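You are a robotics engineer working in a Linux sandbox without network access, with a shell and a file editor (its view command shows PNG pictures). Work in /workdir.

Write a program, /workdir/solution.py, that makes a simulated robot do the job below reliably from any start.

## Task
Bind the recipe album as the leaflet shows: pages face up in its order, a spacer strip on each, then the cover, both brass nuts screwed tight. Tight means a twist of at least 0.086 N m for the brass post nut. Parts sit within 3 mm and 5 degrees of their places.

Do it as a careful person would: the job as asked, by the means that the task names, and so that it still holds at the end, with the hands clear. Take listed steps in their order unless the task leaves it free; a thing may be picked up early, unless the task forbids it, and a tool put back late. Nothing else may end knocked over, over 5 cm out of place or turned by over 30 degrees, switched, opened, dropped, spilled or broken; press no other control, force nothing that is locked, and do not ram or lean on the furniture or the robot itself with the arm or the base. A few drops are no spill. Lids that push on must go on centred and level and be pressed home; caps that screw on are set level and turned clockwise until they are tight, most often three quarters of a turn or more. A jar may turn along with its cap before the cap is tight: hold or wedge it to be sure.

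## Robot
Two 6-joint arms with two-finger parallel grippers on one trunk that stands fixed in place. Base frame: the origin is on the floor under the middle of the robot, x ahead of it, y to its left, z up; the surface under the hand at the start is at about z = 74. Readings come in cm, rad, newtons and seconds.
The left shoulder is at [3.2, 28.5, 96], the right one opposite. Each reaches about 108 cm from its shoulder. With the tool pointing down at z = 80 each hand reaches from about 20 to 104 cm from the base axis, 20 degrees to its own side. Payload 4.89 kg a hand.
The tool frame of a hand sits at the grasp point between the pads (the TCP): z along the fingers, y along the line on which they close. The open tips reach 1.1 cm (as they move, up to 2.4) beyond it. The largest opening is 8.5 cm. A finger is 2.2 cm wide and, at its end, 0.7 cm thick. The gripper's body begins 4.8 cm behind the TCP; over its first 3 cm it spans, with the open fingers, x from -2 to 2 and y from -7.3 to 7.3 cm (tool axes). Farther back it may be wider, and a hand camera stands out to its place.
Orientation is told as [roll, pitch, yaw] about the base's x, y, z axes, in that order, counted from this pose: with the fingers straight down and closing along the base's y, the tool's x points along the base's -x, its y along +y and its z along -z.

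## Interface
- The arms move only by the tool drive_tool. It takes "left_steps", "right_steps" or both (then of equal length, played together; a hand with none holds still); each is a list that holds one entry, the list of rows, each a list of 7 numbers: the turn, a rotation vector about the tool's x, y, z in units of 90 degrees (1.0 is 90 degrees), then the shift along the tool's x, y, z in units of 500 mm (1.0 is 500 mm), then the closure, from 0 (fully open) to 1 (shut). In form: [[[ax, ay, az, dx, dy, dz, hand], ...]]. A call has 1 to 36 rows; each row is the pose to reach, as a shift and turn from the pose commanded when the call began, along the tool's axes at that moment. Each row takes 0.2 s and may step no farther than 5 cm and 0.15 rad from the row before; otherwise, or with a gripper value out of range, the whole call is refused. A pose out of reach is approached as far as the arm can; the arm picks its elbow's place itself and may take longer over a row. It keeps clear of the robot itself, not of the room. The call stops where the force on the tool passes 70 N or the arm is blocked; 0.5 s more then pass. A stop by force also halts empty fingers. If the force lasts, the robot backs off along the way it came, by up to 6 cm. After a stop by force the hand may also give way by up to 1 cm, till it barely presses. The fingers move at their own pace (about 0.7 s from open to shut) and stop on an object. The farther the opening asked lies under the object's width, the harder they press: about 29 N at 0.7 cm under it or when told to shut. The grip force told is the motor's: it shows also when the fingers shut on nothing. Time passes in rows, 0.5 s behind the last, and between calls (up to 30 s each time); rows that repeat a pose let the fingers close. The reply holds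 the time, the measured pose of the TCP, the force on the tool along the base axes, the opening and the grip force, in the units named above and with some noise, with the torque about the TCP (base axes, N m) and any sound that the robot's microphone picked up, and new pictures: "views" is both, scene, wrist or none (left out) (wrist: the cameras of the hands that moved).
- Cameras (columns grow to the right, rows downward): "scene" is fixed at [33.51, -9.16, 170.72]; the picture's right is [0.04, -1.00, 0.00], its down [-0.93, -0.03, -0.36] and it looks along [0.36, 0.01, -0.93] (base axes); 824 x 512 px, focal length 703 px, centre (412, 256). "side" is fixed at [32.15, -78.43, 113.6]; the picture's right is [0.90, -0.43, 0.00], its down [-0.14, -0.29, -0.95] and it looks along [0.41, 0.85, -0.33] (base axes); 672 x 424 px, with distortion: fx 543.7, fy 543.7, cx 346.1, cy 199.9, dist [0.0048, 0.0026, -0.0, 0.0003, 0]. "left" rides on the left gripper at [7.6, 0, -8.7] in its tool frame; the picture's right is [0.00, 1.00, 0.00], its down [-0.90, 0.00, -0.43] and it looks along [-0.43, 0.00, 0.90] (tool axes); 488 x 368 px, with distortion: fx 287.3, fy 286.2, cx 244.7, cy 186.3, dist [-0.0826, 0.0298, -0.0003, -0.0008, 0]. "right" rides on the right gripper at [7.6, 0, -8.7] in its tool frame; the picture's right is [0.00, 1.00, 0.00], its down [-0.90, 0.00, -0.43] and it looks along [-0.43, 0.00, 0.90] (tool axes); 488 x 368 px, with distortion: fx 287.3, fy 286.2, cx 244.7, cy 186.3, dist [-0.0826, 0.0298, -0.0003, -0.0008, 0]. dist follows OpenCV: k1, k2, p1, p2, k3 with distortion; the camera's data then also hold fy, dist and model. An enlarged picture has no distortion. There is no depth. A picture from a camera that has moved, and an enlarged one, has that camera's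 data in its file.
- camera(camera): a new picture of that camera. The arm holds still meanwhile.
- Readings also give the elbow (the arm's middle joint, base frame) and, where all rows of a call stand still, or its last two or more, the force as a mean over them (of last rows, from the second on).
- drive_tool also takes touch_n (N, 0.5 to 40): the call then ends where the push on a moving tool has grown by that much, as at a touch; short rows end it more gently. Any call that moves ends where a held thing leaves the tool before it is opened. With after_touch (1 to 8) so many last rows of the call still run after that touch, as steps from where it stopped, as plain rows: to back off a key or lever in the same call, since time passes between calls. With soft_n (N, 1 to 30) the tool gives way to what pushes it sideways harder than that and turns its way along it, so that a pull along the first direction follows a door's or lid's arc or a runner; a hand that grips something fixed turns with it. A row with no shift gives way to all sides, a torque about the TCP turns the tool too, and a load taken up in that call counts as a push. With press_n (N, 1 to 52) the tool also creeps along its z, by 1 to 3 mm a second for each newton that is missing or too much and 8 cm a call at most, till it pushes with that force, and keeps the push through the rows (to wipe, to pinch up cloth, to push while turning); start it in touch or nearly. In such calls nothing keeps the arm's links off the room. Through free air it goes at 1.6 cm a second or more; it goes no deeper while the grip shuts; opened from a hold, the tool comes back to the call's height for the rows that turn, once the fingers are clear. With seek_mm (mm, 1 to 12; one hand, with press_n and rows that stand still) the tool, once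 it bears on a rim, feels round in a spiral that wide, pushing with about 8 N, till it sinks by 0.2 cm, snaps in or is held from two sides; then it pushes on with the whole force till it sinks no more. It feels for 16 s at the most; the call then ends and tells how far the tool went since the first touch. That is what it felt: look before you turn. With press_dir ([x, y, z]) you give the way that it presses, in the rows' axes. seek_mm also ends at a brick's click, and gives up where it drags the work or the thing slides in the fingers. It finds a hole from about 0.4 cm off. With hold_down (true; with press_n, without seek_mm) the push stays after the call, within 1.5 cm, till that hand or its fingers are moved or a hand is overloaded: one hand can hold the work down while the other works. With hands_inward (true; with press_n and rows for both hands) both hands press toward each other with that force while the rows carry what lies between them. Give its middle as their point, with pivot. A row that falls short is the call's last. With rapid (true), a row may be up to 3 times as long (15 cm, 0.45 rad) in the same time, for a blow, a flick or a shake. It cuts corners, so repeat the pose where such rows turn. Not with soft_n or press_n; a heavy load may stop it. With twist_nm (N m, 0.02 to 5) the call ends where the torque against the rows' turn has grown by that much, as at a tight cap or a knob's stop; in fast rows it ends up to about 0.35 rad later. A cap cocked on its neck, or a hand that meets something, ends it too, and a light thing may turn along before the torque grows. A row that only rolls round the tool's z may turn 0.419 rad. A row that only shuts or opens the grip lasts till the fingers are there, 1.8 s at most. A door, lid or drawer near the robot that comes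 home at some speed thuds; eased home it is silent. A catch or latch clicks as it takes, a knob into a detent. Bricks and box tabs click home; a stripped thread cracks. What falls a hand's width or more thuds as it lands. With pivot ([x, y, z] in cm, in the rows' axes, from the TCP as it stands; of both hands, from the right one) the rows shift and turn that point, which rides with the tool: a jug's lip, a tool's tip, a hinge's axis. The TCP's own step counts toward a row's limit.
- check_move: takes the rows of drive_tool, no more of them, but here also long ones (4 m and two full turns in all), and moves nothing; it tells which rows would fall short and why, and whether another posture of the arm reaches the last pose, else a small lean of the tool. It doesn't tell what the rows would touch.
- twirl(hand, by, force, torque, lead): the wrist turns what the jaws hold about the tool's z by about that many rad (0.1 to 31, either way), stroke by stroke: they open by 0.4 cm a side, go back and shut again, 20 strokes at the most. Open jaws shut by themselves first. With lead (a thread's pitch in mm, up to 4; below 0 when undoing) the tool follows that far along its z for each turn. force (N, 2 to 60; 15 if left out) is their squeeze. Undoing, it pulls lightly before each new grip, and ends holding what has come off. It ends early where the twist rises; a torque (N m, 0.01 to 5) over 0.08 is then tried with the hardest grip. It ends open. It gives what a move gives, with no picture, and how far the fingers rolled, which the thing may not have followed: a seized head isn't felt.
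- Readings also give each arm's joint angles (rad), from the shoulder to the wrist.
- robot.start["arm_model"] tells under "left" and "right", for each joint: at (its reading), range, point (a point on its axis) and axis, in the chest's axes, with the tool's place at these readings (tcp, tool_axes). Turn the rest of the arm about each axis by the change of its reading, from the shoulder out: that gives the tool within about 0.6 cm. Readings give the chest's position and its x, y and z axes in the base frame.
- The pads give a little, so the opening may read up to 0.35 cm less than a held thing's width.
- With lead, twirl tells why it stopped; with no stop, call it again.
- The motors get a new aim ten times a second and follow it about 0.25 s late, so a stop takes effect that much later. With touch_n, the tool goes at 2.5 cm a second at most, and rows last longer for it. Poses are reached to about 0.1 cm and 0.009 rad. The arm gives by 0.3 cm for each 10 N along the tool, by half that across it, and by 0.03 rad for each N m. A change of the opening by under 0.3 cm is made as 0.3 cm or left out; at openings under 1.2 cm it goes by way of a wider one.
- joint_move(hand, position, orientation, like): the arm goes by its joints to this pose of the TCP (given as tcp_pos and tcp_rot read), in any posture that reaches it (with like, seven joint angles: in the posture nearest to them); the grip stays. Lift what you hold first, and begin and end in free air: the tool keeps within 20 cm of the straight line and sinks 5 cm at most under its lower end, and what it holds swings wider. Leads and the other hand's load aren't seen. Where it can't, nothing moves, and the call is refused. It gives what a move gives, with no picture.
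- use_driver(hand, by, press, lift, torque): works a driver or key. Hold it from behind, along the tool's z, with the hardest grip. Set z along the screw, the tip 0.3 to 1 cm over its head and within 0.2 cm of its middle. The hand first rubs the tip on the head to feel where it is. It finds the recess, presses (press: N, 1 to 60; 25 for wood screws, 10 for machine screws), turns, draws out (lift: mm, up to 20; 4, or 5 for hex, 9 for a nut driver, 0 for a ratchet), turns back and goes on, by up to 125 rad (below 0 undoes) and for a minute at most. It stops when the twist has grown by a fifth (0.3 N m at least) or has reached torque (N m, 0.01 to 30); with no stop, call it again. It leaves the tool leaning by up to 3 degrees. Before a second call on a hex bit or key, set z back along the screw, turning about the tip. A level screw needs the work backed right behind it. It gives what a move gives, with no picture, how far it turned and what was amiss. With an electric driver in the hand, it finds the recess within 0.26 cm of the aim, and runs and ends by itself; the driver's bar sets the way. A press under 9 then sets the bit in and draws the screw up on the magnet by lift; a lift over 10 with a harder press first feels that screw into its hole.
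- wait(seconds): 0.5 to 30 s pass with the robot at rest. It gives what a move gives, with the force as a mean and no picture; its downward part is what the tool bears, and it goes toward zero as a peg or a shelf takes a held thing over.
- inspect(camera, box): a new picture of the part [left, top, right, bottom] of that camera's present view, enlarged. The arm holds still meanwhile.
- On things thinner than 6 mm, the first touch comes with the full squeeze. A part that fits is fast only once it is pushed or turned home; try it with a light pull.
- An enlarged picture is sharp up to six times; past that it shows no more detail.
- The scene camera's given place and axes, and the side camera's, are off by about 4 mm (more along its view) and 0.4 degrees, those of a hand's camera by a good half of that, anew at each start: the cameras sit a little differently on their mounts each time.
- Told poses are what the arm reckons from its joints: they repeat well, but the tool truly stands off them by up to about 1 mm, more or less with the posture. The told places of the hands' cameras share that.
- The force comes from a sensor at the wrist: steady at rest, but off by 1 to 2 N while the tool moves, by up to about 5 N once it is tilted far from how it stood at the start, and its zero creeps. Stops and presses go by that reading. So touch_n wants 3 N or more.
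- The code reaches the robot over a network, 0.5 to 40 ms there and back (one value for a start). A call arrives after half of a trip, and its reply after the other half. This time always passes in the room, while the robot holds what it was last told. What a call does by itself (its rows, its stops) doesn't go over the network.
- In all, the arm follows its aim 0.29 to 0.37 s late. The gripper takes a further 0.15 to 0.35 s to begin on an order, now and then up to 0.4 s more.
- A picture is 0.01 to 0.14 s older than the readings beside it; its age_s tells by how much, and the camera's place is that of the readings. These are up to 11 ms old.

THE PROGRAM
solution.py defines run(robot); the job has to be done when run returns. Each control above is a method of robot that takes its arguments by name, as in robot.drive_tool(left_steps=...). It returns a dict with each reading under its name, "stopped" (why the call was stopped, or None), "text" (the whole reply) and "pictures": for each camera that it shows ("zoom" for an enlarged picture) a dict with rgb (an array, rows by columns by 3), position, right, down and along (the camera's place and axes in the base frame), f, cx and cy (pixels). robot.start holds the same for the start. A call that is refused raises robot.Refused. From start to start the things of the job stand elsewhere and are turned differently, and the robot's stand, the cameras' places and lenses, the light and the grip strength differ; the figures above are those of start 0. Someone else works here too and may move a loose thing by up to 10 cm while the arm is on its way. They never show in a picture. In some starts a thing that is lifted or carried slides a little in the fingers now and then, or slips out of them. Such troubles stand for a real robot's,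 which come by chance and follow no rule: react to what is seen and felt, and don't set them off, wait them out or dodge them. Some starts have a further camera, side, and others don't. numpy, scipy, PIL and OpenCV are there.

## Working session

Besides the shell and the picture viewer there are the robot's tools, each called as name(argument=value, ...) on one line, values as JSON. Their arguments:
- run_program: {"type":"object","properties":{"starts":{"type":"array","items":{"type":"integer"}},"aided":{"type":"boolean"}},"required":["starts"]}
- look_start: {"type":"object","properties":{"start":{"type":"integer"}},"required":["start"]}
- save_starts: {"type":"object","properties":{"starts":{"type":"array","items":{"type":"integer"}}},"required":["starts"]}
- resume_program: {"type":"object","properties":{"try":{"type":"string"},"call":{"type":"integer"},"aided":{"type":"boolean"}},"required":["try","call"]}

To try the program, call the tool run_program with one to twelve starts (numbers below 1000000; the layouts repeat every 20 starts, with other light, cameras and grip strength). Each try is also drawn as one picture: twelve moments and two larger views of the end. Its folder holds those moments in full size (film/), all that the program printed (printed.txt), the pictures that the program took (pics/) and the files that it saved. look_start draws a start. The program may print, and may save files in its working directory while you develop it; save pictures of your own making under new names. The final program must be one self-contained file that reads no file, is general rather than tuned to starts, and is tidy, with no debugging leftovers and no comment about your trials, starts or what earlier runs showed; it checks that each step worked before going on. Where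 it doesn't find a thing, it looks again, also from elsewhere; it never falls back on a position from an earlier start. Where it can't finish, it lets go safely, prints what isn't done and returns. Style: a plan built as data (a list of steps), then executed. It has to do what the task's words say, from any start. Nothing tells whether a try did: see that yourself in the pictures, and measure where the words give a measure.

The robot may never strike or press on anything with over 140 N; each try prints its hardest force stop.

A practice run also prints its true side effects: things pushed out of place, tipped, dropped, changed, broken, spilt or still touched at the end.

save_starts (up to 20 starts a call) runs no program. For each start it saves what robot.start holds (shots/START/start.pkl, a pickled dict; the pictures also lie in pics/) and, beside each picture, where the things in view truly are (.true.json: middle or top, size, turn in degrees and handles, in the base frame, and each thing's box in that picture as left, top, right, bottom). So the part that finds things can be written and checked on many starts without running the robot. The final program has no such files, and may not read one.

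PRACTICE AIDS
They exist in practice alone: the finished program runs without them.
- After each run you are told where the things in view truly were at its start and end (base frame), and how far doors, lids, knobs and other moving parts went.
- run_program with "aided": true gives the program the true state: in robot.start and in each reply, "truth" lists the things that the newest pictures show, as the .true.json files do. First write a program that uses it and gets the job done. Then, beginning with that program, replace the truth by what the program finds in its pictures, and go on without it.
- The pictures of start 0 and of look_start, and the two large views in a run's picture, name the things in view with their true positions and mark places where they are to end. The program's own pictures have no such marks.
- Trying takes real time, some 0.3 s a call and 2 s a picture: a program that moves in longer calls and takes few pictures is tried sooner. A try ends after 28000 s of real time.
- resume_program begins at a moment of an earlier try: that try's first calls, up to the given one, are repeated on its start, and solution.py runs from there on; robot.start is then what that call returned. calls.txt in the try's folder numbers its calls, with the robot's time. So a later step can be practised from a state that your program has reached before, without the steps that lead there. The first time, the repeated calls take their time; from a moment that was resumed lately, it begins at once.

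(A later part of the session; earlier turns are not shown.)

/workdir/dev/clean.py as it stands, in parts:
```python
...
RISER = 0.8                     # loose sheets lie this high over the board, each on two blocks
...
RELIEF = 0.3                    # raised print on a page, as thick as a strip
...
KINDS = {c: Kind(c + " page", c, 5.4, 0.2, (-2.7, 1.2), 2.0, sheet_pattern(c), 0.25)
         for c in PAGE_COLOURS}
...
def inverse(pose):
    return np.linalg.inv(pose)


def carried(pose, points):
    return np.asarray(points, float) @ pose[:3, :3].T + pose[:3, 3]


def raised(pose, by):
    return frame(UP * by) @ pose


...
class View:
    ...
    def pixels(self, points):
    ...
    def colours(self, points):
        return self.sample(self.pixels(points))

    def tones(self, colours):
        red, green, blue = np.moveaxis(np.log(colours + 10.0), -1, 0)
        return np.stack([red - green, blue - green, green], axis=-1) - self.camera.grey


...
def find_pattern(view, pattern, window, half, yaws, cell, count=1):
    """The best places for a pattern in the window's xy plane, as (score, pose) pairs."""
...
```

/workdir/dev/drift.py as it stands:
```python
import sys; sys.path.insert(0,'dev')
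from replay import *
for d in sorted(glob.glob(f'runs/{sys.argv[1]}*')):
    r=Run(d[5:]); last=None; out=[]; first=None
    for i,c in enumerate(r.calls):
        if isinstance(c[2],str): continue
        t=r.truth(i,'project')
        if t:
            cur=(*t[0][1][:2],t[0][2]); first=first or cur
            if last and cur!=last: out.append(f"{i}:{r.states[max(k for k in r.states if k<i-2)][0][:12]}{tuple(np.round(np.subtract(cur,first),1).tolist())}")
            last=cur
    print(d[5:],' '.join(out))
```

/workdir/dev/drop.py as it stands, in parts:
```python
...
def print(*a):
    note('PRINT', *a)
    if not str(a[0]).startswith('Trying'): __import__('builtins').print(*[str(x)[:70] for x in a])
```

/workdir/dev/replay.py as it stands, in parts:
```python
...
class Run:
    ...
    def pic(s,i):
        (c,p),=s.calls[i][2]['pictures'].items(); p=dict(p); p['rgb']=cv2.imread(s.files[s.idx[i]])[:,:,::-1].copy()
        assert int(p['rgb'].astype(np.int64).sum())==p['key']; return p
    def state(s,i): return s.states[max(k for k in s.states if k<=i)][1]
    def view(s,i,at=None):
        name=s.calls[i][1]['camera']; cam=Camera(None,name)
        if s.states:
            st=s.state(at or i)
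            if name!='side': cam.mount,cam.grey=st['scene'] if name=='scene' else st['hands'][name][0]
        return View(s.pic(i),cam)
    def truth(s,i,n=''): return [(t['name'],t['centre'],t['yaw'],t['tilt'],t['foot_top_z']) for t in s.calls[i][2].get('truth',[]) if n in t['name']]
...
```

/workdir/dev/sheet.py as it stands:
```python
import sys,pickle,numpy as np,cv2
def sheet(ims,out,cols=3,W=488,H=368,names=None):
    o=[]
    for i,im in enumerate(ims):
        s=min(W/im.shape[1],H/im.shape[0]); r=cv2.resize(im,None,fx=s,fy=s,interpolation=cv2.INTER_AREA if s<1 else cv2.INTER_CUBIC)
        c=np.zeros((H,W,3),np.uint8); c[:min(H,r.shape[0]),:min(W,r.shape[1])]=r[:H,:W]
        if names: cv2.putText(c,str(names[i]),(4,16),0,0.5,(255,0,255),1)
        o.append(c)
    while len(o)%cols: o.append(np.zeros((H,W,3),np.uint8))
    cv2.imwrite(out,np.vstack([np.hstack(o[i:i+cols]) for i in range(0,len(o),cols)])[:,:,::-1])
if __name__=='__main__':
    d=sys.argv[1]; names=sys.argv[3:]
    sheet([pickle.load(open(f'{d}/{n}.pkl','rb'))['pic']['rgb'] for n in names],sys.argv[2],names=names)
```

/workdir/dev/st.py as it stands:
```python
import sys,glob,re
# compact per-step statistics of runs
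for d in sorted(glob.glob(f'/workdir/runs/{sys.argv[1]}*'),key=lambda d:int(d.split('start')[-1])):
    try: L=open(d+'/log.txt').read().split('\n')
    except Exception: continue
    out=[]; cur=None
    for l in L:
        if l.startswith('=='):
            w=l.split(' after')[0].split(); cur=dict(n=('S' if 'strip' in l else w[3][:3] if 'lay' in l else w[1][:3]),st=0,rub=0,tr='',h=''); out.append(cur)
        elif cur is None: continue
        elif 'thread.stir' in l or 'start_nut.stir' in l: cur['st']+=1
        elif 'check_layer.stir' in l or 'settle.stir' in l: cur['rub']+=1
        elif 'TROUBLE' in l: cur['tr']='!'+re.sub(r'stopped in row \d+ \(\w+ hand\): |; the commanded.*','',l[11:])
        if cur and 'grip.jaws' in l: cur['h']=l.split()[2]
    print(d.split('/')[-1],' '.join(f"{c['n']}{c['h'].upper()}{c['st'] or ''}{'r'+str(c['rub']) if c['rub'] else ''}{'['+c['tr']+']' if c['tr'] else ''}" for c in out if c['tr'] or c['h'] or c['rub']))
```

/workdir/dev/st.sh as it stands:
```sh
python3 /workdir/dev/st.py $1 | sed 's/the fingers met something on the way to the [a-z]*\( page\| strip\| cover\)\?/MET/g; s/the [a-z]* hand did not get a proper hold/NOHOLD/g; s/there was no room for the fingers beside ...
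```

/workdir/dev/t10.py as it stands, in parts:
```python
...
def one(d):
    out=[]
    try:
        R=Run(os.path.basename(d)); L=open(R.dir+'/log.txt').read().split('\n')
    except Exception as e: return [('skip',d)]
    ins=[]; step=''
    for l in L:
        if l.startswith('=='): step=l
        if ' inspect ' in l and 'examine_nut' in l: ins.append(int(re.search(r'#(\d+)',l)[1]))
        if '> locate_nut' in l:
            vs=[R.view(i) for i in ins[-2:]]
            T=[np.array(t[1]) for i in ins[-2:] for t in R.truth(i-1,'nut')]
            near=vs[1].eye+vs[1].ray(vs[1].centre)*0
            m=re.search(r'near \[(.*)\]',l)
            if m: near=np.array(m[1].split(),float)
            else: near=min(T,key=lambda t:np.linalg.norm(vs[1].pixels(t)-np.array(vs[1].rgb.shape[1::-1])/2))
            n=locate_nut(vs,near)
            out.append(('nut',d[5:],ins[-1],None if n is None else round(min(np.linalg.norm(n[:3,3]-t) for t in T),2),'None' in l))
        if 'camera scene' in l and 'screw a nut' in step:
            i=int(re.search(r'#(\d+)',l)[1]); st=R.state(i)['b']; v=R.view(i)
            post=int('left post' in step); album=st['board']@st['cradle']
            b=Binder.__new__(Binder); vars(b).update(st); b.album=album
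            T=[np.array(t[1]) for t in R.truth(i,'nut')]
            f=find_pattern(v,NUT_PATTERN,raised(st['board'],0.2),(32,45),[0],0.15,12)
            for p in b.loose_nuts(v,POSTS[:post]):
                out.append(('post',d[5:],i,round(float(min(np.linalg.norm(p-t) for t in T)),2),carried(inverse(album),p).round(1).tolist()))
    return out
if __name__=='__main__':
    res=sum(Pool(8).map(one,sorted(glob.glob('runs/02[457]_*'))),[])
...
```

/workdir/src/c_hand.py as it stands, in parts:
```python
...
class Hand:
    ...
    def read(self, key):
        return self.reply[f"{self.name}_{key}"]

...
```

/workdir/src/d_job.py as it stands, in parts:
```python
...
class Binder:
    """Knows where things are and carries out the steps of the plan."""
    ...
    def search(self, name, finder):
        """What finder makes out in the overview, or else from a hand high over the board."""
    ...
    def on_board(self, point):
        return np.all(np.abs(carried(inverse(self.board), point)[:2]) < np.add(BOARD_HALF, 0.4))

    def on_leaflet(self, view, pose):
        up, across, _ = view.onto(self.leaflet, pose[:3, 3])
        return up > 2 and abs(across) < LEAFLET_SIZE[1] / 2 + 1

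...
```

run_program(starts=[81,83,86,89,92,94,95,97,98,102], aided=true)

```text
start 81: the program ran to its end; ended at 1200 s after 820 calls; force stops 0; side effects: none; picture: runs/029_start81/film.png
truly, at the start (base frame, cm): red recipe page middle [72.7, 29.0, 76.1], turned -90.0 degrees; spacer strip middle [55.5, 6.0, 76.0], turned -90.0 degrees; yellow recipe page middle [72.7, -17.0, 76.1], turned -90.0 degrees; spacer strip middle [51.0, 6.0, 76.0], turned -90.0 degrees; teal recipe page middle [53.3, 29.0, 76.1], turned -90.0 degrees; spacer strip middle [55.5, -17.0, 76.0], turned -90.0 degrees; pink recipe page middle [63.0, 29.0, 76.1], turned -90.0 degrees; spacer strip middle [51.0, -17.0, 76.0], turned -90.0 degrees; album title cover middle [63.5, -17.0, 76.0], turned -90.0 degrees; brass post nut middle [71.1, -6.7, 75.6], turned -76.0 degrees; brass post nut middle [63.8, -5.1, 75.6], turned 149.0 degrees; album back cover middle [64.0, 6.0, 77.9], turned -90.0 degrees; grey project board middle [63.0, 6.0, 75.5], turned -90.0 degrees; album leaflet middle [90.1, -4.1, 87.3], turned -89.0 degrees
truly, at the end (base frame, cm): red recipe page middle [64.0, 6.0, 76.8], turned -90.0 degrees; spacer strip middle [65.9, 6.0, 76.9], turned -90.0 degrees; yellow recipe page middle [64.0, 6.0, 77.3], turned -90.0 degrees; spacer strip middle [66.0, 6.0, 77.4], turned -90.0 degrees; teal recipe page middle [64.0, 5.9, 77.8], turned -91.0 degrees; spacer strip middle [66.0, 6.0, 77.9], turned -90.0 degrees; pink recipe page middle [63.9, 6.0, 78.3], turned -90.0 degrees; spacer strip middle [65.9, 6.0, 78.4], turned -90.0 degrees; album title cover middle [63.9, 6.0, 78.7], turned -90.0 degrees; brass post nut middle [71.1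, -6.7, 75.6], turned -76.0 degrees; brass post nut middle [63.8, -5.1, 75.6], turned 149.0 degrees
The album is bound: red, yellow, teal, pink, the cover, both nuts tigh
clock 1200.2 real 1594 calls 821

start 83: the program ran to its end; ended at 1174 s after 819 calls; force stops 0; side effects: none; picture: runs/029_start83/film.png
truly, at the start (base frame, cm): red recipe page middle [72.7, 24.0, 76.1], turned -90.0 degrees; spacer strip middle [55.5, 1.0, 76.0], turned -90.0 degrees; yellow recipe page middle [72.7, -22.0, 76.1], turned -90.0 degrees; spacer strip middle [51.0, 1.0, 76.0], turned -90.0 degrees; teal recipe page middle [53.3, 24.0, 76.1], turned -90.0 degrees; spacer strip middle [55.5, -22.0, 76.0], turned -90.0 degrees; pink recipe page middle [63.0, 24.0, 76.1], turned -90.0 degrees; spacer strip middle [51.0, -22.0, 76.0], turned -90.0 degrees; album title cover middle [63.5, -22.0, 76.0], turned -90.0 degrees; brass post nut middle [70.0, 10.0, 75.6], turned -175.0 degrees; brass post nut middle [63.4, -12.1, 75.6], turned 66.0 degrees; album back cover middle [64.0, 1.0, 77.9], turned -90.0 degrees; grey project board middle [63.0, 1.0, 75.5], turned -90.0 degrees
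truly, at the end (base frame, cm): red recipe page middle [64.0, 0.9, 76.8], turned -90.0 degrees; spacer strip middle [66.0, 0.9, 76.9], turned -90.0 degrees; yellow recipe page middle [64.0, 1.0, 77.3], turned -90.0 degrees; spacer strip middle [66.1, 0.9, 77.4], turned -90.0 degrees; teal recipe page middle [64.0, 0.9, 77.8], turned -90.0 degrees; spacer strip middle [66.0, 0.9, 77.9], turned -90.0 degrees; pink recipe page middle [64.0, 0.9, 78.3], turned -90.0 degrees; spacer strip middle [66.1, 0.9, 78.4], turned -90.0 degrees; album title cover middle [64.0, 0.9, 78.7], turned -90.0 degrees; brass post nut middle [69.9, 9.9, 75.6], turned -175.0 degrees; brass post nut middle [63.5, -12.1, 75.6], turned 66.0 degrees
The album is bound: red, yellow, teal, pink, the cover, both nuts tigh
clock 1173.7 real 1428 calls 820

start 86: the program ran to its end; ended at 1289 s after 869 calls; force stops 0; side effects: none; picture: runs/029_start86/film.png
truly, at the start (base frame, cm): red recipe page middle [72.7, 24.0, 76.1], turned -90.0 degrees; spacer strip middle [55.5, 1.0, 76.0], turned -90.0 degrees; yellow recipe page middle [72.7, -22.0, 76.1], turned -90.0 degrees; spacer strip middle [51.0, 1.0, 76.0], turned -90.0 degrees; teal recipe page middle [53.3, 24.0, 76.1], turned -90.0 degrees; spacer strip middle [55.5, -22.0, 76.0], turned -90.0 degrees; pink recipe page middle [63.0, 24.0, 76.1], turned -90.0 degrees; spacer strip middle [51.0, -22.0, 76.0], turned -90.0 degrees; album title cover middle [63.5, -22.0, 76.0], turned -90.0 degrees; brass post nut middle [69.2, 2.7, 75.6], turned 91.0 degrees; brass post nut middle [75.3, -5.6, 75.6], turned 87.0 degrees; album back cover middle [64.0, 1.0, 77.9], turned -90.0 degrees; grey project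 board middle [63.0, 1.0, 75.5], turned -90.0 degrees; album leaflet middle [90.6, -0.8, 87.3], turned -87.0 degrees
truly, at the end (base frame, cm): red recipe page middle [64.5, -6.5, 76.8], turned -90.0 degrees; spacer strip middle [66.4, -6.5, 76.9], turned -90.0 degrees; yellow recipe page middle [64.5, -6.5, 77.3], turned -90.0 degrees; spacer strip middle [66.5, -6.6, 77.4], turned -90.0 degrees; teal recipe page middle [64.5, -6.6, 77.8], turned -90.0 degrees; spacer strip middle [66.5, -6.6, 77.9], turned -90.0 degrees; pink recipe page middle [64.5, -6.6, 78.3], turned -90.0 degrees; spacer strip middle [66.5, -6.5, 78.4], turned -91.0 degrees; album title cover middle [64.5, -6.5, 78.7], turned -90.0 degrees; brass post nut middle [69.6, -4.8, 75.6], turned 90.0 degrees; brass post nut middle [75.6, -13.2, 75.6], turned 86.0 degrees
The album is bound: red, yellow, teal, pink, the cover, both nuts tigh
clock 1289.4 real 1739 calls 870

start 89: the program ran to its end; ended at 1092 s after 773 calls; force stops 0; side effects: none; picture: runs/029_start89/film.png
truly, at the start (base frame, cm): red recipe page middle [72.7, 24.0, 76.1], turned -90.0 degrees; spacer strip middle [55.5, 1.0, 76.0], turned -90.0 degrees; yellow recipe page middle [72.7, -22.0, 76.1], turned -90.0 degrees; spacer strip middle [51.0, 1.0, 76.0], turned -90.0 degrees; teal recipe page middle [53.3, 24.0, 76.1], turned -90.0 degrees; spacer strip middle [55.5, -22.0, 76.0], turned -90.0 degrees; pink recipe page middle [63.0, 24.0, 76.1], turned -90.0 degrees; spacer strip middle [51.0, -22.0, 76.0], turned -90.0 degrees; album title cover middle [63.5, -22.0, 76.0], turned -90.0 degrees; brass post nut middle [76.6, 11.5, 75.6], turned 89.0 degrees; brass post nut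 middle [62.4, 11.8, 75.6], turned 13.0 degrees; album back cover middle [64.0, 1.0, 77.9], turned -90.0 degrees; grey project board middle [63.0, 1.0, 75.5], turned -90.0 degrees; album leaflet middle [91.3, 2.0, 87.3], turned -90.0 degrees
truly, at the end (base frame, cm): red recipe page middle [64.1, 1.0, 76.8], turned -89.0 degrees; spacer strip middle [66.0, 1.0, 76.9], turned -89.0 degrees; yellow recipe page middle [64.0, 1.0, 77.3], turned -89.0 degrees; spacer strip middle [66.1, 1.0, 77.4], turned -89.0 degrees; teal recipe page middle [64.0, 0.9, 77.8], turned -89.0 degrees; spacer strip middle [66.0, 1.0, 77.9], turned -89.0 degrees; pink recipe page middle [64.0, 1.0, 78.3], turned -89.0 degrees; spacer strip middle [66.0, 1.0, 78.4], turned -89.0 degrees; album title cover middle [64.0, 1.0, 78.7], turned -89.0 degrees; brass post nut middle [76.6, 11.5, 75.6], turned 89.0 degrees; brass post nut middle [62.4, 11.8, 75.6], turned 13.0 degrees
The album is bound: red, yellow, teal, pink, the cover, both nuts tigh
clock 1092.5 real 1377 calls 774

start 92: the program ran to its end; ended at 1202 s after 624 calls; force stops 0; side effects: none; picture: runs/029_start92/film.png
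truly, at the start (base frame, cm): red recipe page middle [82.7, 24.0, 76.1], turned -90.0 degrees; spacer strip middle [65.5, 1.0, 76.0], turned -90.0 degrees; yellow recipe page middle [82.7, -22.0, 76.1], turned -90.0 degrees; spacer strip middle [61.0, 1.0, 76.0], turned -90.0 degrees; teal recipe page middle [63.3, 24.0, 76.1], turned -90.0 degrees; spacer strip middle [65.5, -22.0, 76.0], turned -90.0 degrees; pink recipe page middle [73.0, 24.0, 76.1], turned -90.0 degrees; spacer strip middle [61.0, -22.0, 76.0], turned -90.0 degrees; album title cover middle [73.5, -22.0, 76.0], turned -90.0 degrees; brass post nut middle [87.3, -11.0, 75.6], turned -58.0 degrees; brass post nut middle [81.6, -7.8, 75.6], turned 78.0 degrees; album back cover middle [74.0, 1.0, 77.9], turned -90.0 degrees; grey project board middle [73.0, 1.0, 75.5], turned -90.0 degrees
truly, at the end (base frame, cm): red recipe page middle [73.9, 1.0, 76.8], turned -90.0 degrees; spacer strip middle [75.9, 1.1, 76.9], turned -90.0 degrees; yellow recipe page middle [73.8, 1.0, 77.3], turned -90.0 degrees; spacer strip middle [74.8, 1.9, 77.7], turned -90.0 degrees; teal recipe page middle [63.3, 24.0, 76.1], turned -90.0 degrees; spacer strip middle [75.9, 1.1, 77.6], turned -90.0 degrees; pink recipe page middle [73.0, 24.0, 76.1], turned -90.0 degrees; spacer strip middle [61.0, -22.0, 76.0], turned -90.0 degrees; album title cover middle [73.5, -22.0, 76.0], turned -90.0 degrees; brass post nut middle [87.3, -11.0, 75.6], turned -58.0 degrees; brass post nut middle [82.6, -7.9, 75.6], turned 75.0 degrees
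Not done: seat the strip on the yellow page; lay the teal page; seat t
clock 1201.7 real 3092 calls 625

start 94: the program ran to its end; ended at 1125 s after 789 calls; force stops 0; side effects: none; picture: runs/029_start94/film.png
truly, at the start (base frame, cm): red recipe page middle [77.7, 24.0, 76.1], turned -90.0 degrees; spacer strip middle [60.5, 1.0, 76.0], turned -90.0 degrees; yellow recipe page middle [77.7, -22.0, 76.1], turned -90.0 degrees; spacer strip middle [56.0, 1.0, 76.0], turned -90.0 degrees; teal recipe page middle [58.3, 24.0, 76.1], turned -90.0 degrees; spacer strip middle [60.5, -22.0, 76.0], turned -90.0 degrees; pink recipe page middle [68.0, 24.0, 76.1], turned -90.0 degrees; spacer strip middle [56.0, -22.0, 76.0], turned -90.0 degrees; album title cover middle [68.5, -22.0, 76.0], turned -90.0 degrees; brass post nut middle [71.9, 12.0, 75.6], turned 50.0 degrees; brass post nut middle [75.4, -0.8, 75.6], turned -80.0 degrees; album back cover middle [69.0, 1.0, 77.9], turned -90.0 degrees; grey project board middle [68.0, 1.0, 75.5], turned -90.0 degrees
truly, at the end (base frame, cm): red recipe page middle [69.2, 1.1, 76.8], turned -90.0 degrees; spacer strip middle [71.2, 1.0, 76.9], turned -90.0 degrees; yellow recipe page middle [69.2, 1.1, 77.3], turned -90.0 degrees; spacer strip middle [71.2, 1.1, 77.4], turned -90.0 degrees; teal recipe page middle [69.2, 1.1, 77.8], turned -90.0 degrees; spacer strip middle [71.2, 1.0, 77.9], turned -90.0 degrees; pink recipe page middle [69.1, 1.0, 78.3], turned -90.0 degrees; spacer strip middle [71.2, 1.0, 78.4], turned -89.0 degrees; album title cover middle [69.2, 1.1, 78.7], turned -90.0 degrees; brass post nut middle [72.1, 12.0, 75.6], turned 50.0 degrees; brass post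 nut middle [75.6, -0.8, 75.6], turned -81.0 degrees
The album is bound: red, yellow, teal, pink, the cover, both nuts tigh
clock 1124.5 real 1379 calls 790

start 95: the program ran to its end; ended at 1119 s after 789 calls; force stops 0; side effects: none; picture: runs/029_start95/film.png
truly, at the start (base frame, cm): red recipe page middle [72.7, 24.0, 76.1], turned -90.0 degrees; spacer strip middle [55.5, 1.0, 76.0], turned -90.0 degrees; yellow recipe page middle [72.7, -22.0, 76.1], turned -90.0 degrees; spacer strip middle [51.0, 1.0, 76.0], turned -90.0 degrees; teal recipe page middle [53.3, 24.0, 76.1], turned -90.0 degrees; spacer strip middle [55.5, -22.0, 76.0], turned -90.0 degrees; pink recipe page middle [63.0, 24.0, 76.1], turned -90.0 degrees; spacer strip middle [51.0, -22.0, 76.0], turned -90.0 degrees; album title cover middle [63.5, -22.0, 76.0], turned -90.0 degrees; brass post nut middle [79.6, 13.5, 74.8], turned -99.0 degrees; brass post nut middle [69.6, 2.8, 75.6], turned -6.0 degrees; album back cover middle [64.0, 1.0, 77.9], turned -90.0 degrees; album leaflet middle [91.9, -7.8, 87.3], turned -92.0 degrees; grey project board middle [63.0, 1.0, 75.5], turned -90.0 degrees
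truly, at the end (base frame, cm): red recipe page middle [64.2, 1.0, 76.8], turned -90.0 degrees; spacer strip middle [66.2, 1.0, 76.9], turned -90.0 degrees; yellow recipe page middle [64.1, 1.0, 77.3], turned -90.0 degrees; spacer strip middle [66.2, 1.0, 77.4], turned -90.0 degrees; teal recipe page middle [64.1, 1.0, 77.8], turned -90.0 degrees; spacer strip middle [66.2, 1.0, 77.9], turned -90.0 degrees; pink recipe page middle [64.1, 1.0, 78.3], turned -90.0 degrees; spacer strip middle [66.2, 1.0, 78.4], turned -90.0 degrees; album title cover middle [64.2, 1.0, 78.7], turned -90.0 degrees; brass post nut middle [79.6, 13.5, 74.8], turned -99.0 degrees; brass post nut middle [69.7, 2.8, 75.6], turned -6.0 degrees
The album is bound: red, yellow, teal, pink, the cover, both nuts tigh
clock 1118.6 real 1332 calls 790

start 97: the program ran to its end; ended at 1077 s after 758 calls; force stops 0; side effects: none; picture: runs/029_start97/film.png
truly, at the start (base frame, cm): red recipe page middle [77.7, 29.0, 76.1], turned -90.0 degrees; spacer strip middle [60.5, 6.0, 76.0], turned -90.0 degrees; yellow recipe page middle [77.7, -17.0, 76.1], turned -90.0 degrees; spacer strip middle [56.0, 6.0, 76.0], turned -90.0 degrees; teal recipe page middle [58.3, 29.0, 76.1], turned -90.0 degrees; spacer strip middle [60.5, -17.0, 76.0], turned -90.0 degrees; pink recipe page middle [68.0, 29.0, 76.1], turned -90.0 degrees; spacer strip middle [56.0, -17.0, 76.0], turned -90.0 degrees; album title cover middle [68.5, -17.0, 76.0], turned -90.0 degrees; brass post nut middle [84.5, -3.2, 74.5], turned -48.0 degrees; brass post nut middle [80.4, -7.1, 75.6], turned -37.0 degrees; album back cover middle [69.0, 6.0, 77.9], turned -90.0 degrees; grey project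 board middle [68.0, 6.0, 75.5], turned -90.0 degrees; album leaflet middle [97.0, 6.0, 87.3], turned -90.0 degrees
truly, at the end (base frame, cm): red recipe page middle [69.3, 5.9, 76.8], turned -90.0 degrees; spacer strip middle [71.3, 6.0, 76.9], turned -90.0 degrees; yellow recipe page middle [69.3, 6.0, 77.3], turned -90.0 degrees; spacer strip middle [71.3, 5.9, 77.4], turned -90.0 degrees; teal recipe page middle [69.4, 6.0, 77.8], turned -90.0 degrees; spacer strip middle [71.4, 5.9, 77.9], turned -90.0 degrees; pink recipe page middle [69.3, 6.0, 78.3], turned -90.0 degrees; spacer strip middle [71.3, 5.9, 78.4], turned -90.0 degrees; album title cover middle [69.3, 6.0, 78.7], turned -90.0 degrees; brass post nut middle [84.5, -3.2, 74.5], turned -48.0 degrees; brass post nut middle [80.7, -7.1, 75.6], turned -37.0 degrees
The album is bound: red, yellow, teal, pink, the cover, both nuts tigh
clock 1076.8 real 1398 calls 759

start 98: the program ran to its end; ended at 1061 s after 740 calls; force stops 0; side effects: none; picture: runs/029_start98/film.png
truly, at the start (base frame, cm): red recipe page middle [82.7, 19.0, 76.1], turned -90.0 degrees; spacer strip middle [65.5, -4.0, 76.0], turned -90.0 degrees; yellow recipe page middle [82.7, -27.0, 76.1], turned -90.0 degrees; spacer strip middle [61.0, -4.0, 76.0], turned -90.0 degrees; teal recipe page middle [63.3, 19.0, 76.1], turned -90.0 degrees; spacer strip middle [65.5, -27.0, 76.0], turned -90.0 degrees; pink recipe page middle [73.0, 19.0, 76.1], turned -90.0 degrees; spacer strip middle [61.0, -27.0, 76.0], turned -90.0 degrees; album title cover middle [73.5, -27.0, 76.0], turned -90.0 degrees; brass post nut middle [90.9, 13.0, 74.8], turned -10.0 degrees; brass post nut middle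 [87.8, -9.9, 75.6], turned -172.0 degrees; album back cover middle [74.0, -4.0, 77.9], turned -90.0 degrees; grey project board middle [73.0, -4.0, 75.5], turned -90.0 degrees
truly, at the end (base frame, cm): red recipe page middle [74.2, -3.9, 76.8], turned -89.0 degrees; spacer strip middle [76.2, -3.9, 76.9], turned -89.0 degrees; yellow recipe page middle [74.2, -3.9, 77.3], turned -89.0 degrees; spacer strip middle [76.2, -3.9, 77.4], turned -89.0 degrees; teal recipe page middle [74.2, -3.9, 77.8], turned -89.0 degrees; spacer strip middle [76.2, -3.9, 77.9], turned -89.0 degrees; pink recipe page middle [74.2, -3.9, 78.3], turned -89.0 degrees; spacer strip middle [76.2, -3.8, 78.4], turned -89.0 degrees; album title cover middle [74.2, -3.9, 78.7], turned -89.0 degrees; brass post nut middle [90.9, 13.0, 74.8], turned -10.0 degrees; brass post nut middle [88.0, -9.8, 75.6], turned -172.0 degrees
The album is bound: red, yellow, teal, pink, the cover, both nuts tigh
clock 1061.1 real 1311 calls 741

start 102: the program ran to its end; ended at 1072 s after 757 calls; force stops 1, the hardest at 70 N; side effects: none; picture: runs/029_start102/film.png
truly, at the start (base frame, cm): red recipe page middle [72.7, 14.0, 76.1], turned -90.0 degrees; spacer strip middle [55.5, -9.0, 76.0], turned -90.0 degrees; yellow recipe page middle [72.7, -32.0, 76.1], turned -90.0 degrees; spacer strip middle [51.0, -9.0, 76.0], turned -90.0 degrees; teal recipe page middle [53.3, 14.0, 76.1], turned -90.0 degrees; spacer strip middle [55.5, -32.0, 76.0], turned -90.0 degrees; pink recipe page middle [63.0, 14.0, 76.1], turned -90.0 degrees; spacer strip middle [51.0, -32.0, 76.0], turned -90.0 degrees; album title cover middle [63.5, -32.0, 76.0], turned -90.0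 degrees; brass post nut middle [71.3, 2.0, 75.6], turned -8.0 degrees; brass post nut middle [80.6, 1.7, 74.5], turned -114.0 degrees; album back cover middle [64.0, -9.0, 77.9], turned -90.0 degrees; grey project board middle [63.0, -9.0, 75.5], turned -90.0 degrees
truly, at the end (base frame, cm): red recipe page middle [64.1, -9.1, 76.8], turned -90.0 degrees; spacer strip middle [66.2, -9.1, 76.9], turned -90.0 degrees; yellow recipe page middle [64.2, -9.1, 77.3], turned -90.0 degrees; spacer strip middle [66.2, -9.1, 77.4], turned -90.0 degrees; teal recipe page middle [64.2, -9.1, 77.8], turned -91.0 degrees; spacer strip middle [66.1, -9.1, 77.9], turned -91.0 degrees; pink recipe page middle [64.1, -9.1, 78.3], turned -91.0 degrees; spacer strip middle [66.2, -9.1, 78.4], turned -91.0 degrees; album title cover middle [64.1, -9.1, 78.7], turned -91.0 degrees; brass post nut middle [71.6, 1.9, 75.6], turned -9.0 degrees; brass post nut middle [80.6, 1.7, 74.5], turned -114.0 degrees
The album is bound: red, yellow, teal, pink, the cover, both nuts tigh
clock 1072.3 real 1319 calls 758
```

```bash
cd /workdir && dev/st.sh 029 | cut -c10-420; python3 dev/drift.py 029; python3 dev/nh.py 029 'proper hold\|no room'; grep -h "passed its limit" runs/029*/log.txt | cut -c1-140
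```

```text
81 redL* redL4 sear1 SL* S[!SLID] S[!SLID] SL1 Sr1 yelR* yelR1 SL* SL[!NOHOLD] SL4 teaL* teaL1 SR* SL3 pinL* pinL3 sear1 SR* SR1 covR* covR2
83 redL* redL1 SL* SL1 yelR* yelR1 SL* S[!SLID] SL1 teaL* teaL[!LOST] teaL1 SR* SR1 pinL* pinL1 SR* SL1 covR* covR[!LOST] covR[!LOST] covR1
86 redL* redL[!NOHOLD] redL1 SL* SL1 yelR* yelR[!NOHOLD] yelR1 SL* SL2 teaL* teaL2 SR* S[!SLID] S[!SLID] SR[!LOST] SR[!NOHOLD] SR[!LOST] SR3 pinL* pinL1 SR* S[!SLID] SR1 covR* covR1
89 redL* redL2 SL* SL1 Sr1 yelR[!LOST] yelR* yelR1 SL* SL1 teaL* teaL[!LOST] teaL1 SR* SR[!NOHOLD] SL2 pinL* pinL1 SR* SL1 covR* covR2
92 redL* redL3 sear1 SL* SL1 Sr1 yelR* yelR[!NOHOLD] yelR1 SL* S[!NOTTHERE] SR3 Sr6[!the spacer strip does not go down] Sr6[!the spacer strip does not go down] Sr6[!the spacer strip does not go down] Sr6[!the spacer strip does not go down] Sr6[!the spacer strip does not go down] Sr6[!the spacer strip does not go down] Sr6[!the spacer strip does not go down] Sr6[!the spacer strip does not go down] Sr6[!the sp
94 redL* redL[!LOST] redL4 sear1 SL* SL1 yelR* yelR[!LOST] yelR2 SL* SL1 teaL* teaL[!NOHOLD] teaL2 SR* SR1 pinL* pinL1 SR* SR1 covR* covR1
95 redL* redL[!LOST] redL1 SL* SL1 yelR* yelR[!LOST] yelR1 SL* SL1 teaL* teaL[!NOHOLD] teaL1 SR* SR1 pinL* pinL1 SR* SR[!NOHOLD] SR[!NOHOLD] SR1 covR* covR1
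97 redL* redL1 SL* SL1 yelR* yelR1 SL* SL1 teaL* teaL1 SR* SL3 Sr1 pinL* pinL1 SR* SL[!NOHOLD] SL1 covR* covR[!NOHOLD] covR1
98 redL* redL1 SR* S[!SLID] SR2 yelR* yelR1 SR* SR[!NOHOLD] SR3 teaL* teaL1 SR* SR1 pinL* pinL1 SR* SR1 covR* covR1 sear1
102 redL* redL1 sear1 SR* SR1 yelR* yelR1 SR* SR1 teaL* teaL[!NOHOLD] teaL1 SR* SR1 pinL* pinL1 SR* SR[!NOHOLD] SR1 covR* covR1
029_start102 393:lay the teal(0.2, 0.0, 0.0)
029_start81 
029_start83 233:lay the yell(0.1, 0.0, 0.0) 235:lay the yell(0.1, -0.1, 0.0)
029_start86 496:lay a strip (0.1, -3.0, 0.0) 518:lay a strip (0.2, -7.5, 0.0) 531:lay a strip (0.4, -7.5, -1.0)
029_start89 491:lay a strip (0.1, 0.0, 0.0)
029_start92 
029_start94 117:lay the red (0.1, 0.0, 0.0) 437:lay the teal(0.2, 0.0, 0.0)
029_start95 414:lay the teal(0.1, 0.0, 0.0)
029_start97 704:lay the cove(0.2, 0.0, 0.0) 705:lay the cove(0.3, 0.0, 0.0)
029_start98 322:lay a strip (0.1, 0.0, 0.0) 490:lay a strip (0.2, 0.0, 0.0)
  #629 899.0 r grip.jaws p[62.91, -12.9, 81.27] r[-0.003, -0.065, 1.55] F[-0.4, 0.0, 2.2] T[-0.04, -0.07, -0.03] op 0.45 STOP stopped in row
```

```bash
cd /workdir && sed -i 's/^exec(open(.dev\/replay.py.).read())/exec(open("dev\/replay.py").read())/' dev/nh.py; python3 dev/nh.py 029 'proper hold|no room'; grep -h "push_along " runs/029*/log.txt | sed 's/ T\[[^]]*\]//; s/ r\[[^]]*\]//; s/stopped in //; s/(\(left\|right\) hand): the force on the tool changed.*/touch/; s/, /,/g' | cut -c1-120
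```

```text
102 387 teal est [-5.4 11.8 -0.2] [ -0. -25.   0.] true [-5.3 11.7 -0.1] 0.0 24 | z78.15 F1.0,-1.0,0.9 op4.33 | z78.19 F-2.2,-0.3,5.8 op2.35
102 624 spacer est [-1.3 -3.4  2.7] [  4. -22.  -2.] true [-1.3 -3.3  2.2] -1.0 0 | z80.92 F-0.8,0.5,3.7 op2.25 | z81.27 F-0.4,0.0,2.2 op0.45
81 172 spacer est [-4.8  1.5 -1.1] [0. 0. 0.] true [-4.8  1.5 -1.3] 0.0 0 | z77.48 F0.6,0.4,0.4 op0.0
81 185 spacer est [-4.8  2.2 -1.1] [ 0.  1. -0.] true [-4.8  2.2 -1.3] 0.0 0 | z77.49 F0.4,0.3,0.5 op0.0
81 362 spacer est [0.9 1.  1.2] [-1.  1.  0.] true [0.9 0.9 1.2] 0.0 24 | z79.93 F0.0,-0.4,0.2 op2.41 | z80.22 F-5.0,2.2,10.2 op0.63
83 298 spacer est [-4.6  2.4 -1.1] [ 1.  0. -1.] true [-4.6  2.3 -1.3] -1.0 180 | z77.45 F0.6,-0.4,0.8 op0.0
86 76 red est [ 7.1 19.8 -0.5] [-0.  0.  1.] true [ 7.  19.8 -0.4] 1.0 0 | z77.68 F-0.4,-0.2,0.4 op6.4 | z78.19 F-0.8,0.2,4.6 op4.51
86 236 yellow est [ 1.3 -8.5  1.6] [ 17. -28.  20.] true [ 1.1 -8.4  1.6] 23.0 33 | z79.06 F0.8,-1.5,0.5 op4.35 | z79.29 F-0.1,-2.5,4.6 op2.59
86 481 spacer est [ 1.  -0.7  1.6] [-0. 23.  0.] true [ 1.  -0.6  1.7] 0.0 27 | z80.39 F-0.3,-1.0,1.2 op2.27 | z79.74 F-0.3,-1.2,0.1 op0.0
86 503 spacer est [ 1.2 -3.8  1.7] [ 0. 22.  0.] true [ 1.  -3.9  1.7] 0.0 26 | z80.39 F0.8,-0.8,1.8 op2.3 | z79.89 F0.7,-0.4,0.4 op0.0
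86 540 spacer est [ 1.3 -1.   1.7] [ 1.  1. -1.] true [ 1.1 -0.9  1.7] 0.0 23 | z80.41 F0.4,-0.3,1.6 op2.4 | z80.51 F-4.9,-1.6,6.6 op0.9
86 721 spacer est [ -5.9 -11.2  -1.1] [-0.  1. -1.] true [ -6.  -11.2  -1.3] -1.0 0 | z77.75 F0.9,-0.6,1.4 op2.4 | z77.51 F0.9,-0.6,1.3 op0.0
89 485 spacer est [ 1.1 -0.9  1.8] [0. 1. 0.] true [ 1.1 -0.8  1.6] 0.0 10 | z80.47 F-0.3,0.8,0.4 op2.46 | z80.79 F-8.1,-1.3,11.4 op0.62
92 260 yellow est [  4.7 -14.4   0.1] [ 4.  4. -1.] true [  4.5 -14.5   0.2] -1.0 6 | z78.83 F0.4,1.0,1.7 op4.28 | z79.63 F-6.2,1.4,18.8 op2.8
94 432 teal est [-8.1 18.  -0.5] [ 5. -0. -2.] true [-8.1 18.  -0.4] -2.0 5 | z78.11 F0.3,-0.3,0.7 op4.31 | z78.63 F-4.9,1.9,13.6 op2.28
95 408 teal est [-6.7 15.1 -0.6] [ 4.  0. -1.] true [-6.7 15.1 -0.5] -1.0 4 | z77.98 F0.7,0.0,0.5 op4.32 | z78.54 F-7.5,3.0,15.2 op2.8
95 642 spacer est [ 1.  -1.3  2.4] [-0.  1. -1.] true [ 1.1 -1.2  2.3] 0.0 24 | z80.79 F-1.5,0.5,4.2 op2.4 | z81.1 F-4.9,-1.1,10.2 op0.64
95 655 spacer est [ 1.1 -1.2  2.2] [ 1.  1. -0.] true [ 1.2 -1.2  2.3] 0.0 23 | z80.82 F-1.4,0.6,1.9 op2.44 | z81.16 F-4.4,-1.0,10.6 op0.64
97 610 spacer est [-0.3 -1.7  2.6] [-2.  0.  0.] true [-0.3 -2.4  2.2] 0.0 0 | z80.99 F0.0,0.1,0.8 op2.43 | z81.28 F-0.2,-0.2,1.3 op0.47
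97 699 title est [ 0.1 -0.7  2.5] [3. 0. 0.] true [0.1 0.1 2.2] 0.0 0 | z80.59 F0.4,0.2,0.1 op6.44 | z80.93 F-6.6,-0.5,7.6 op4.31
98 150 spacer est [-4.4 -1.6 -1.1] [ 0.  0. -0.] true [-4.5 -1.5 -1.3] 0.0 0 | z77.43 F0.4,0.1,0.8 op0.0
98 316 spacer est [ 0.9 -1.   1.1] [1. 1. 0.] true [ 0.8 -0.9  1.2] 0.0 22 | z79.86 F0.3,-0.1,2.0 op2.44 | z80.3 F-6.9,-2.4,14.2 op0.52
  #178 280.5 l take_sheet.push_along p[58.43,-0.1,77.66] F[0.3,0.1,-0.1] op 0.0 STOP row 5 touch
  #191 303.5 l take_sheet.push_along p[58.52,2.76,77.58] F[0.4,0.1,-0.8] op 0.0 
  #304 453.3 l take_sheet.push_along p[58.51,-2.05,77.51] F[-0.5,0.0,-0.2] op 0.0 
  #496 736.3 l take_sheet.push_along p[63.68,6.29,79.7] F[-0.5,-1.7,-0.3] op 0.0 STOP row 10 touch
  #518 772.7 r take_sheet.push_along p[63.82,1.35,79.87] F[0.7,4.5,-0.1] op 0.0 
  #742 1108.9 r take_sheet.push_along p[58.72,-11.43,77.59] F[0.6,-0.2,0.0] op 0.0 
  #156 235.4 r take_sheet.push_along p[69.12,-0.82,77.7] F[0.1,1.4,2.5] op 0.0 
```

```bash
cd /workdir && python3 - <<'P'
exec(open('dev/replay.py').read())
import re
ims=[];names=[]
R=Run('029_start92'); L=open(R.dir+'/log.txt').read().split('\n')
k=next(i for i,l in enumerate(L) if 'TROUBLE the spacer strip is not where' in l)
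cs=[int(re.search(r'#(\d+)',l)[1]) for l in L[:k] if ' camera ' in l][-2:]
print(R.truth(cs[-1],'spacer')); print(sorted([l[-4:] for l in L[k-30:k] if 'fit_sheet' in l])[-5:])
for i in cs: ims.append(R.pic(i)['rgb']); names.append(f'92 {i}')
R=Run('029_start86')
for c in (496,518):
    i=max(j for j in R.idx if j<c); ims.append(R.pic(i)['rgb']); names.append(f'86 {i}')
sheet(ims,'/tmp/v.png',cols=2,W=440,H=332,names=names)
P
```

```text
[('spacer strip', [76.1, 1.1, 76.9], -90.0, 0, [76.7, 77.0]), ('spacer strip', [75.1, 2.0, 77.7], -90.0, 24, [77.2, 78.1]), ('spacer strip', [65.5, -22.0, 76.0], -90.0, 0, [75.9, 76.2]), ('spacer strip', [61.0, -22.0, 76.0], -90.0, 0, [75.9, 76.2])]
['0.31', '0.33', '0.35', '0.36', '0.37']
```

View /tmp/v.png

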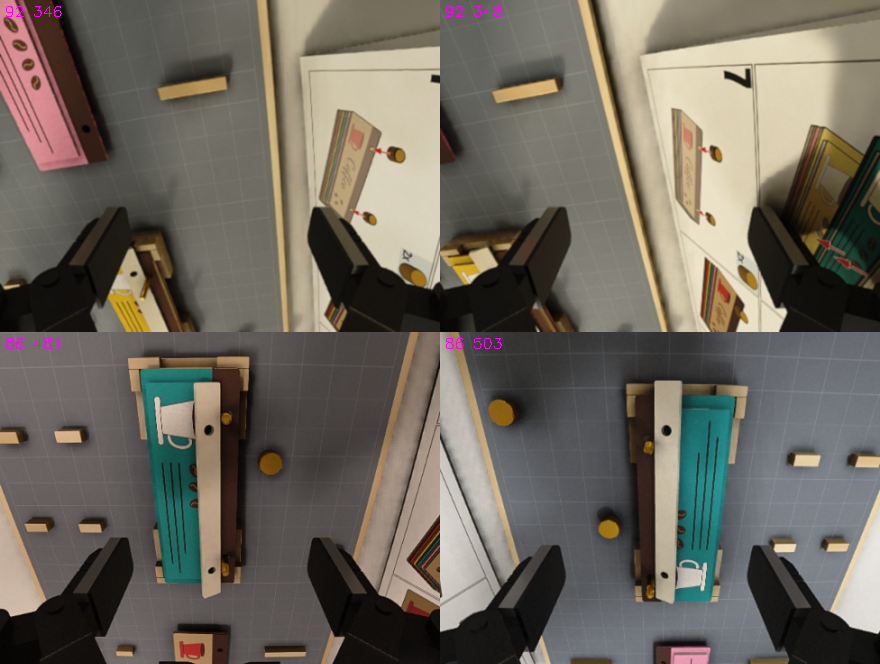

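```bash
cd /workdir && cat > dev/t11.py <<'P'
# overview scores of fallen sheets against false finds
exec(open('dev/replay.py').read())
import re,os
from multiprocessing import Pool
if len(sys.argv)>2: exec(sys.argv[2])
def one(d):
    out=[]; R=Run(os.path.basename(d)); L=open(R.dir+'/log.txt').read().split('\n'); step=''
    for l in L:
        if l.startswith('=='): step=l
        if 'camera scene' in l and step.startswith('== lay a strip'):
            i=int(re.search(r'#(\d+)',l)[1]); st=R.state(i)['b']; v=R.view(i); kind=KINDS['strip']
            b=Binder.__new__(Binder); vars(b).update(st); tb=R.truth(i,'spacer'); alb=(st['board']@st['cradle'])[:3,3]
            T=[np.array(t[1]) for t in tb if np.linalg.norm((np.array(t[1])-alb-(2,0,0))[:2])>0.35]
            H=[alb[:2]+(x,y) for x in (-8.5,-13) for y in (0,-23)]
            A=[t for t in T if min(np.linalg.norm(t[:2]-h) for h in H)>1.2]
            if not A: continue
            f=find_pattern(v,kind.pattern,raised(b.board,RISER+RELIEF),(30,45),np.radians(np.arange(-90,90,3)),0.3,14)
            f=[(s,p) for s,p in f if not b.on_leaflet(v,p)]
            near=lambda p,t: np.all(np.abs(carried(inverse(p),t))[:2]<(2,4))
            true=max([s for s,p in f if near(p,A[0])]+[0])
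            F=[(s,p) for s,p in f if not any(near(p,t) for t in T)]
            out.append((round(float(true),2),round(float(max([s for s,p in F if b.on_board(p[:3,3])]+[0])),2),round(float(max([s for s,p in F if not b.on_board(p[:3,3])]+[0])),2),d[7:].replace('_start','.'),i,(A[0]-alb).round(1).tolist()))
    return out
if __name__=='__main__':
    res=sorted(sum(Pool(2).map(one,sorted(glob.glob(f'runs/{sys.argv[1]}_*'))),[]))
    print(len(res)); [print(r) for r in res[:16]]; print('false on board',sorted(r[1] for r in res)[-8:],'off',sorted(r[2] for r in res)[-8:])
P
python3 dev/t11.py 029
```

```text
55
(0.0, 0.0, 0.0, '9.98', 479, [1.6, 0.1, 0.4])
(0.0, 0.0, 0.23, '9.92', 344, [1.0, 0.9, 1.2])
(0.0, 0.0, 0.23, '9.92', 350, [1.0, 0.9, 1.2])
(0.0, 0.0, 0.39, '9.83', 598, [2.2, -0.3, 0.9])
(0.24, 0.0, 0.0, '9.86', 477, [1.0, -0.6, 1.7])
(0.25, 0.0, 0.0, '9.86', 499, [2.0, -3.1, 0.4])
(0.27, 0.0, 0.0, '9.86', 550, [0.9, -0.9, 1.7])
(0.27, 0.0, 0.0, '9.95', 638, [1.1, -1.2, 2.3])
(0.28, 0.0, 0.25, '9.95', 651, [1.2, -1.2, 2.3])
(0.29, 0.0, 0.0, '9.86', 536, [1.1, -0.9, 1.7])
(0.3, 0.0, 0.0, '9.86', 521, [2.1, -4.6, 0.4])
(0.3, 0.0, 0.23, '9.92', 167, [-5.2, 1.3, -1.3])
(0.31, 0.0, 0.0, '9.98', 312, [0.8, -0.9, 1.2])
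(0.32, 0.0, 0.23, '9.97', 606, [-0.3, -2.4, 2.2])
(0.33, 0.0, 0.23, '9.97', 619, [0.2, -2.4, 2.2])
(0.33, 0.0, 0.35, '9.81', 358, [0.9, 0.9, 1.2])
false on board [0.0, 0.0, 0.0, 0.0, 0.0, 0.0, 0.0, 0.0] off [0.35, 0.35, 0.39, 0.4, 0.4, 0.42, 0.42, 0.43]
```

```bash
cd /workdir && sed -i 's/(30,45),np.radians(np.arange(-90,90,3)),0.3,14/(14.4,31),np.radians(np.arange(-90,90,3)),0.3,8/; s/>0.35\]/>0.6 or t[1][2]>alb[2]+st["stack"]]/; s/res\[:16\]/res[:8]/' dev/t11.py && python3 dev/t11.py '02[389]'; python3 - <<'P'
exec(open('dev/replay.py').read())
ims=[]
for r,i in (('029_start92',344),('029_start86',477),('029_start98',312)):
    R=Run(r); v=R.view(i); st=R.state(i)['b']; alb=st['board']@st['cradle']
    p=v.pixels(alb[:3,3]).astype(int); ims.append(v.rgb.astype(np.uint8)[p[1]-45:p[1]+45,p[0]-75:p[0]+75])
    print(r,[np.median(v.tones(v.colours(carried(alb,[(x,y,st['stack']+0.55) for y in np.linspace(-4,4,17)]))),axis=0).round(2).tolist() for x in (0.7,1.0,1.3)])
sheet(ims,'/tmp/v.png',cols=3,W=350,H=210)
P
```

```text
125
(0.0, 0.14, 0.0, '3.14', 424, [1.9, -0.7, 0.4])
(0.0, 0.14, 0.0, '3.14', 482, [2.1, -0.7, 0.9])
(0.0, 0.14, 0.0, '3.14', 511, [2.1, -0.7, 0.9])
(0.0, 0.14, 0.0, '8.86', 295, [3.8, 1.6, -0.7])
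(0.0, 0.16, 0.0, '3.14', 293, [2.1, -0.8, 0.4])
(0.14, 0.13, 0.0, '8.86', 492, [4.0, 1.6, -0.9])
(0.15, 0.12, 0.0, '8.86', 468, [4.0, 1.6, -0.9])
(0.2, 0.13, 0.0, '9.92', 344, [1.0, 0.9, 1.2])
false on board [0.18, 0.18, 0.18, 0.19, 0.19, 0.19, 0.21, 0.22] off [0.0, 0.0, 0.0, 0.0, 0.0, 0.0, 0.0, 0.0]
029_start92 [[0.08, -0.15, 0.43], [0.08, -0.15, 0.4], [0.07, -0.15, 0.39]]
029_start86 [[0.07, -0.16, 0.53], [0.09, -0.17, 0.53], [0.09, -0.17, 0.49]]
029_start98 [[0.1, -0.21, 0.43], [0.07, -0.15, 0.55], [0.07, -0.15, 0.54]]
```

View /tmp/v.png

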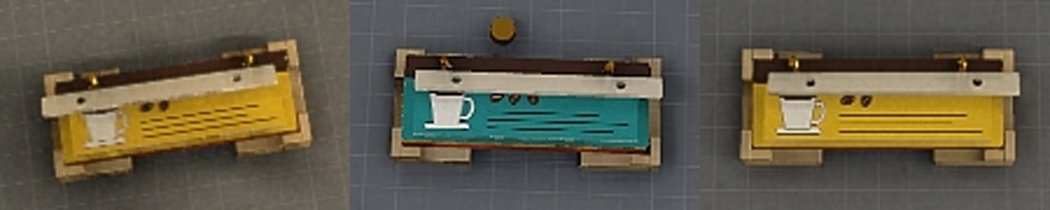

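```bash
cd /workdir && python3 - <<'P'
s=open('dev/t11.py').read()
s=s.replace("            if not A: continue\n","            if not T: continue\n").replace("true=max([s for s,p in f if near(p,A[0])]+[0])","true,k=min((max([s for s,p in f if near(p,t)]+[0]),k) for k,t in enumerate(T)); A=[T[k]]").replace("if np.linalg.norm((np.array(t[1])-alb-(2,0,0))[:2])>0.6","if np.linalg.norm((np.array(t[1])-alb-(2,0,0))[:1])>0.6").replace("res[:8]","res[:9]")
open('dev/t11.py','w').write(s)
P
time python3 dev/t11.py '02[3489]' 'COLOURS["cream"]=((0.06, -0.13, 0.72), (0.08, 0.09, 0.32))'
```

```text
249
(0.0, 0.17, 0.0, '8.86', 295, [3.8, 1.6, -0.7])
(0.31, 0.16, 0.0, '8.86', 492, [4.0, 1.6, -0.9])
(0.32, 0.16, 0.0, '8.86', 468, [4.0, 1.6, -0.9])
(0.38, 0.19, 0.0, '8.83', 323, [-13.0, -23.2, -0.5])
(0.39, 0.19, 0.0, '8.83', 287, [-12.9, -23.2, -0.5])
(0.41, 0.14, 0.0, '9.83', 598, [-12.9, -23.2, -0.5])
(0.41, 0.17, 0.0, '9.92', 344, [1.0, 0.9, 1.2])
(0.41, 0.17, 0.0, '9.92', 350, [1.0, 0.9, 1.2])
(0.41, 0.19, 0.0, '9.83', 448, [-12.9, -23.2, -0.5])
false on board [0.22, 0.23, 0.23, 0.23, 0.24, 0.24, 0.24, 0.26] off [0.0, 0.0, 0.0, 0.0, 0.0, 0.0, 0.0, 0.0]
real	0m14.824s
user	0m27.839s
sys	0m0.275s
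```

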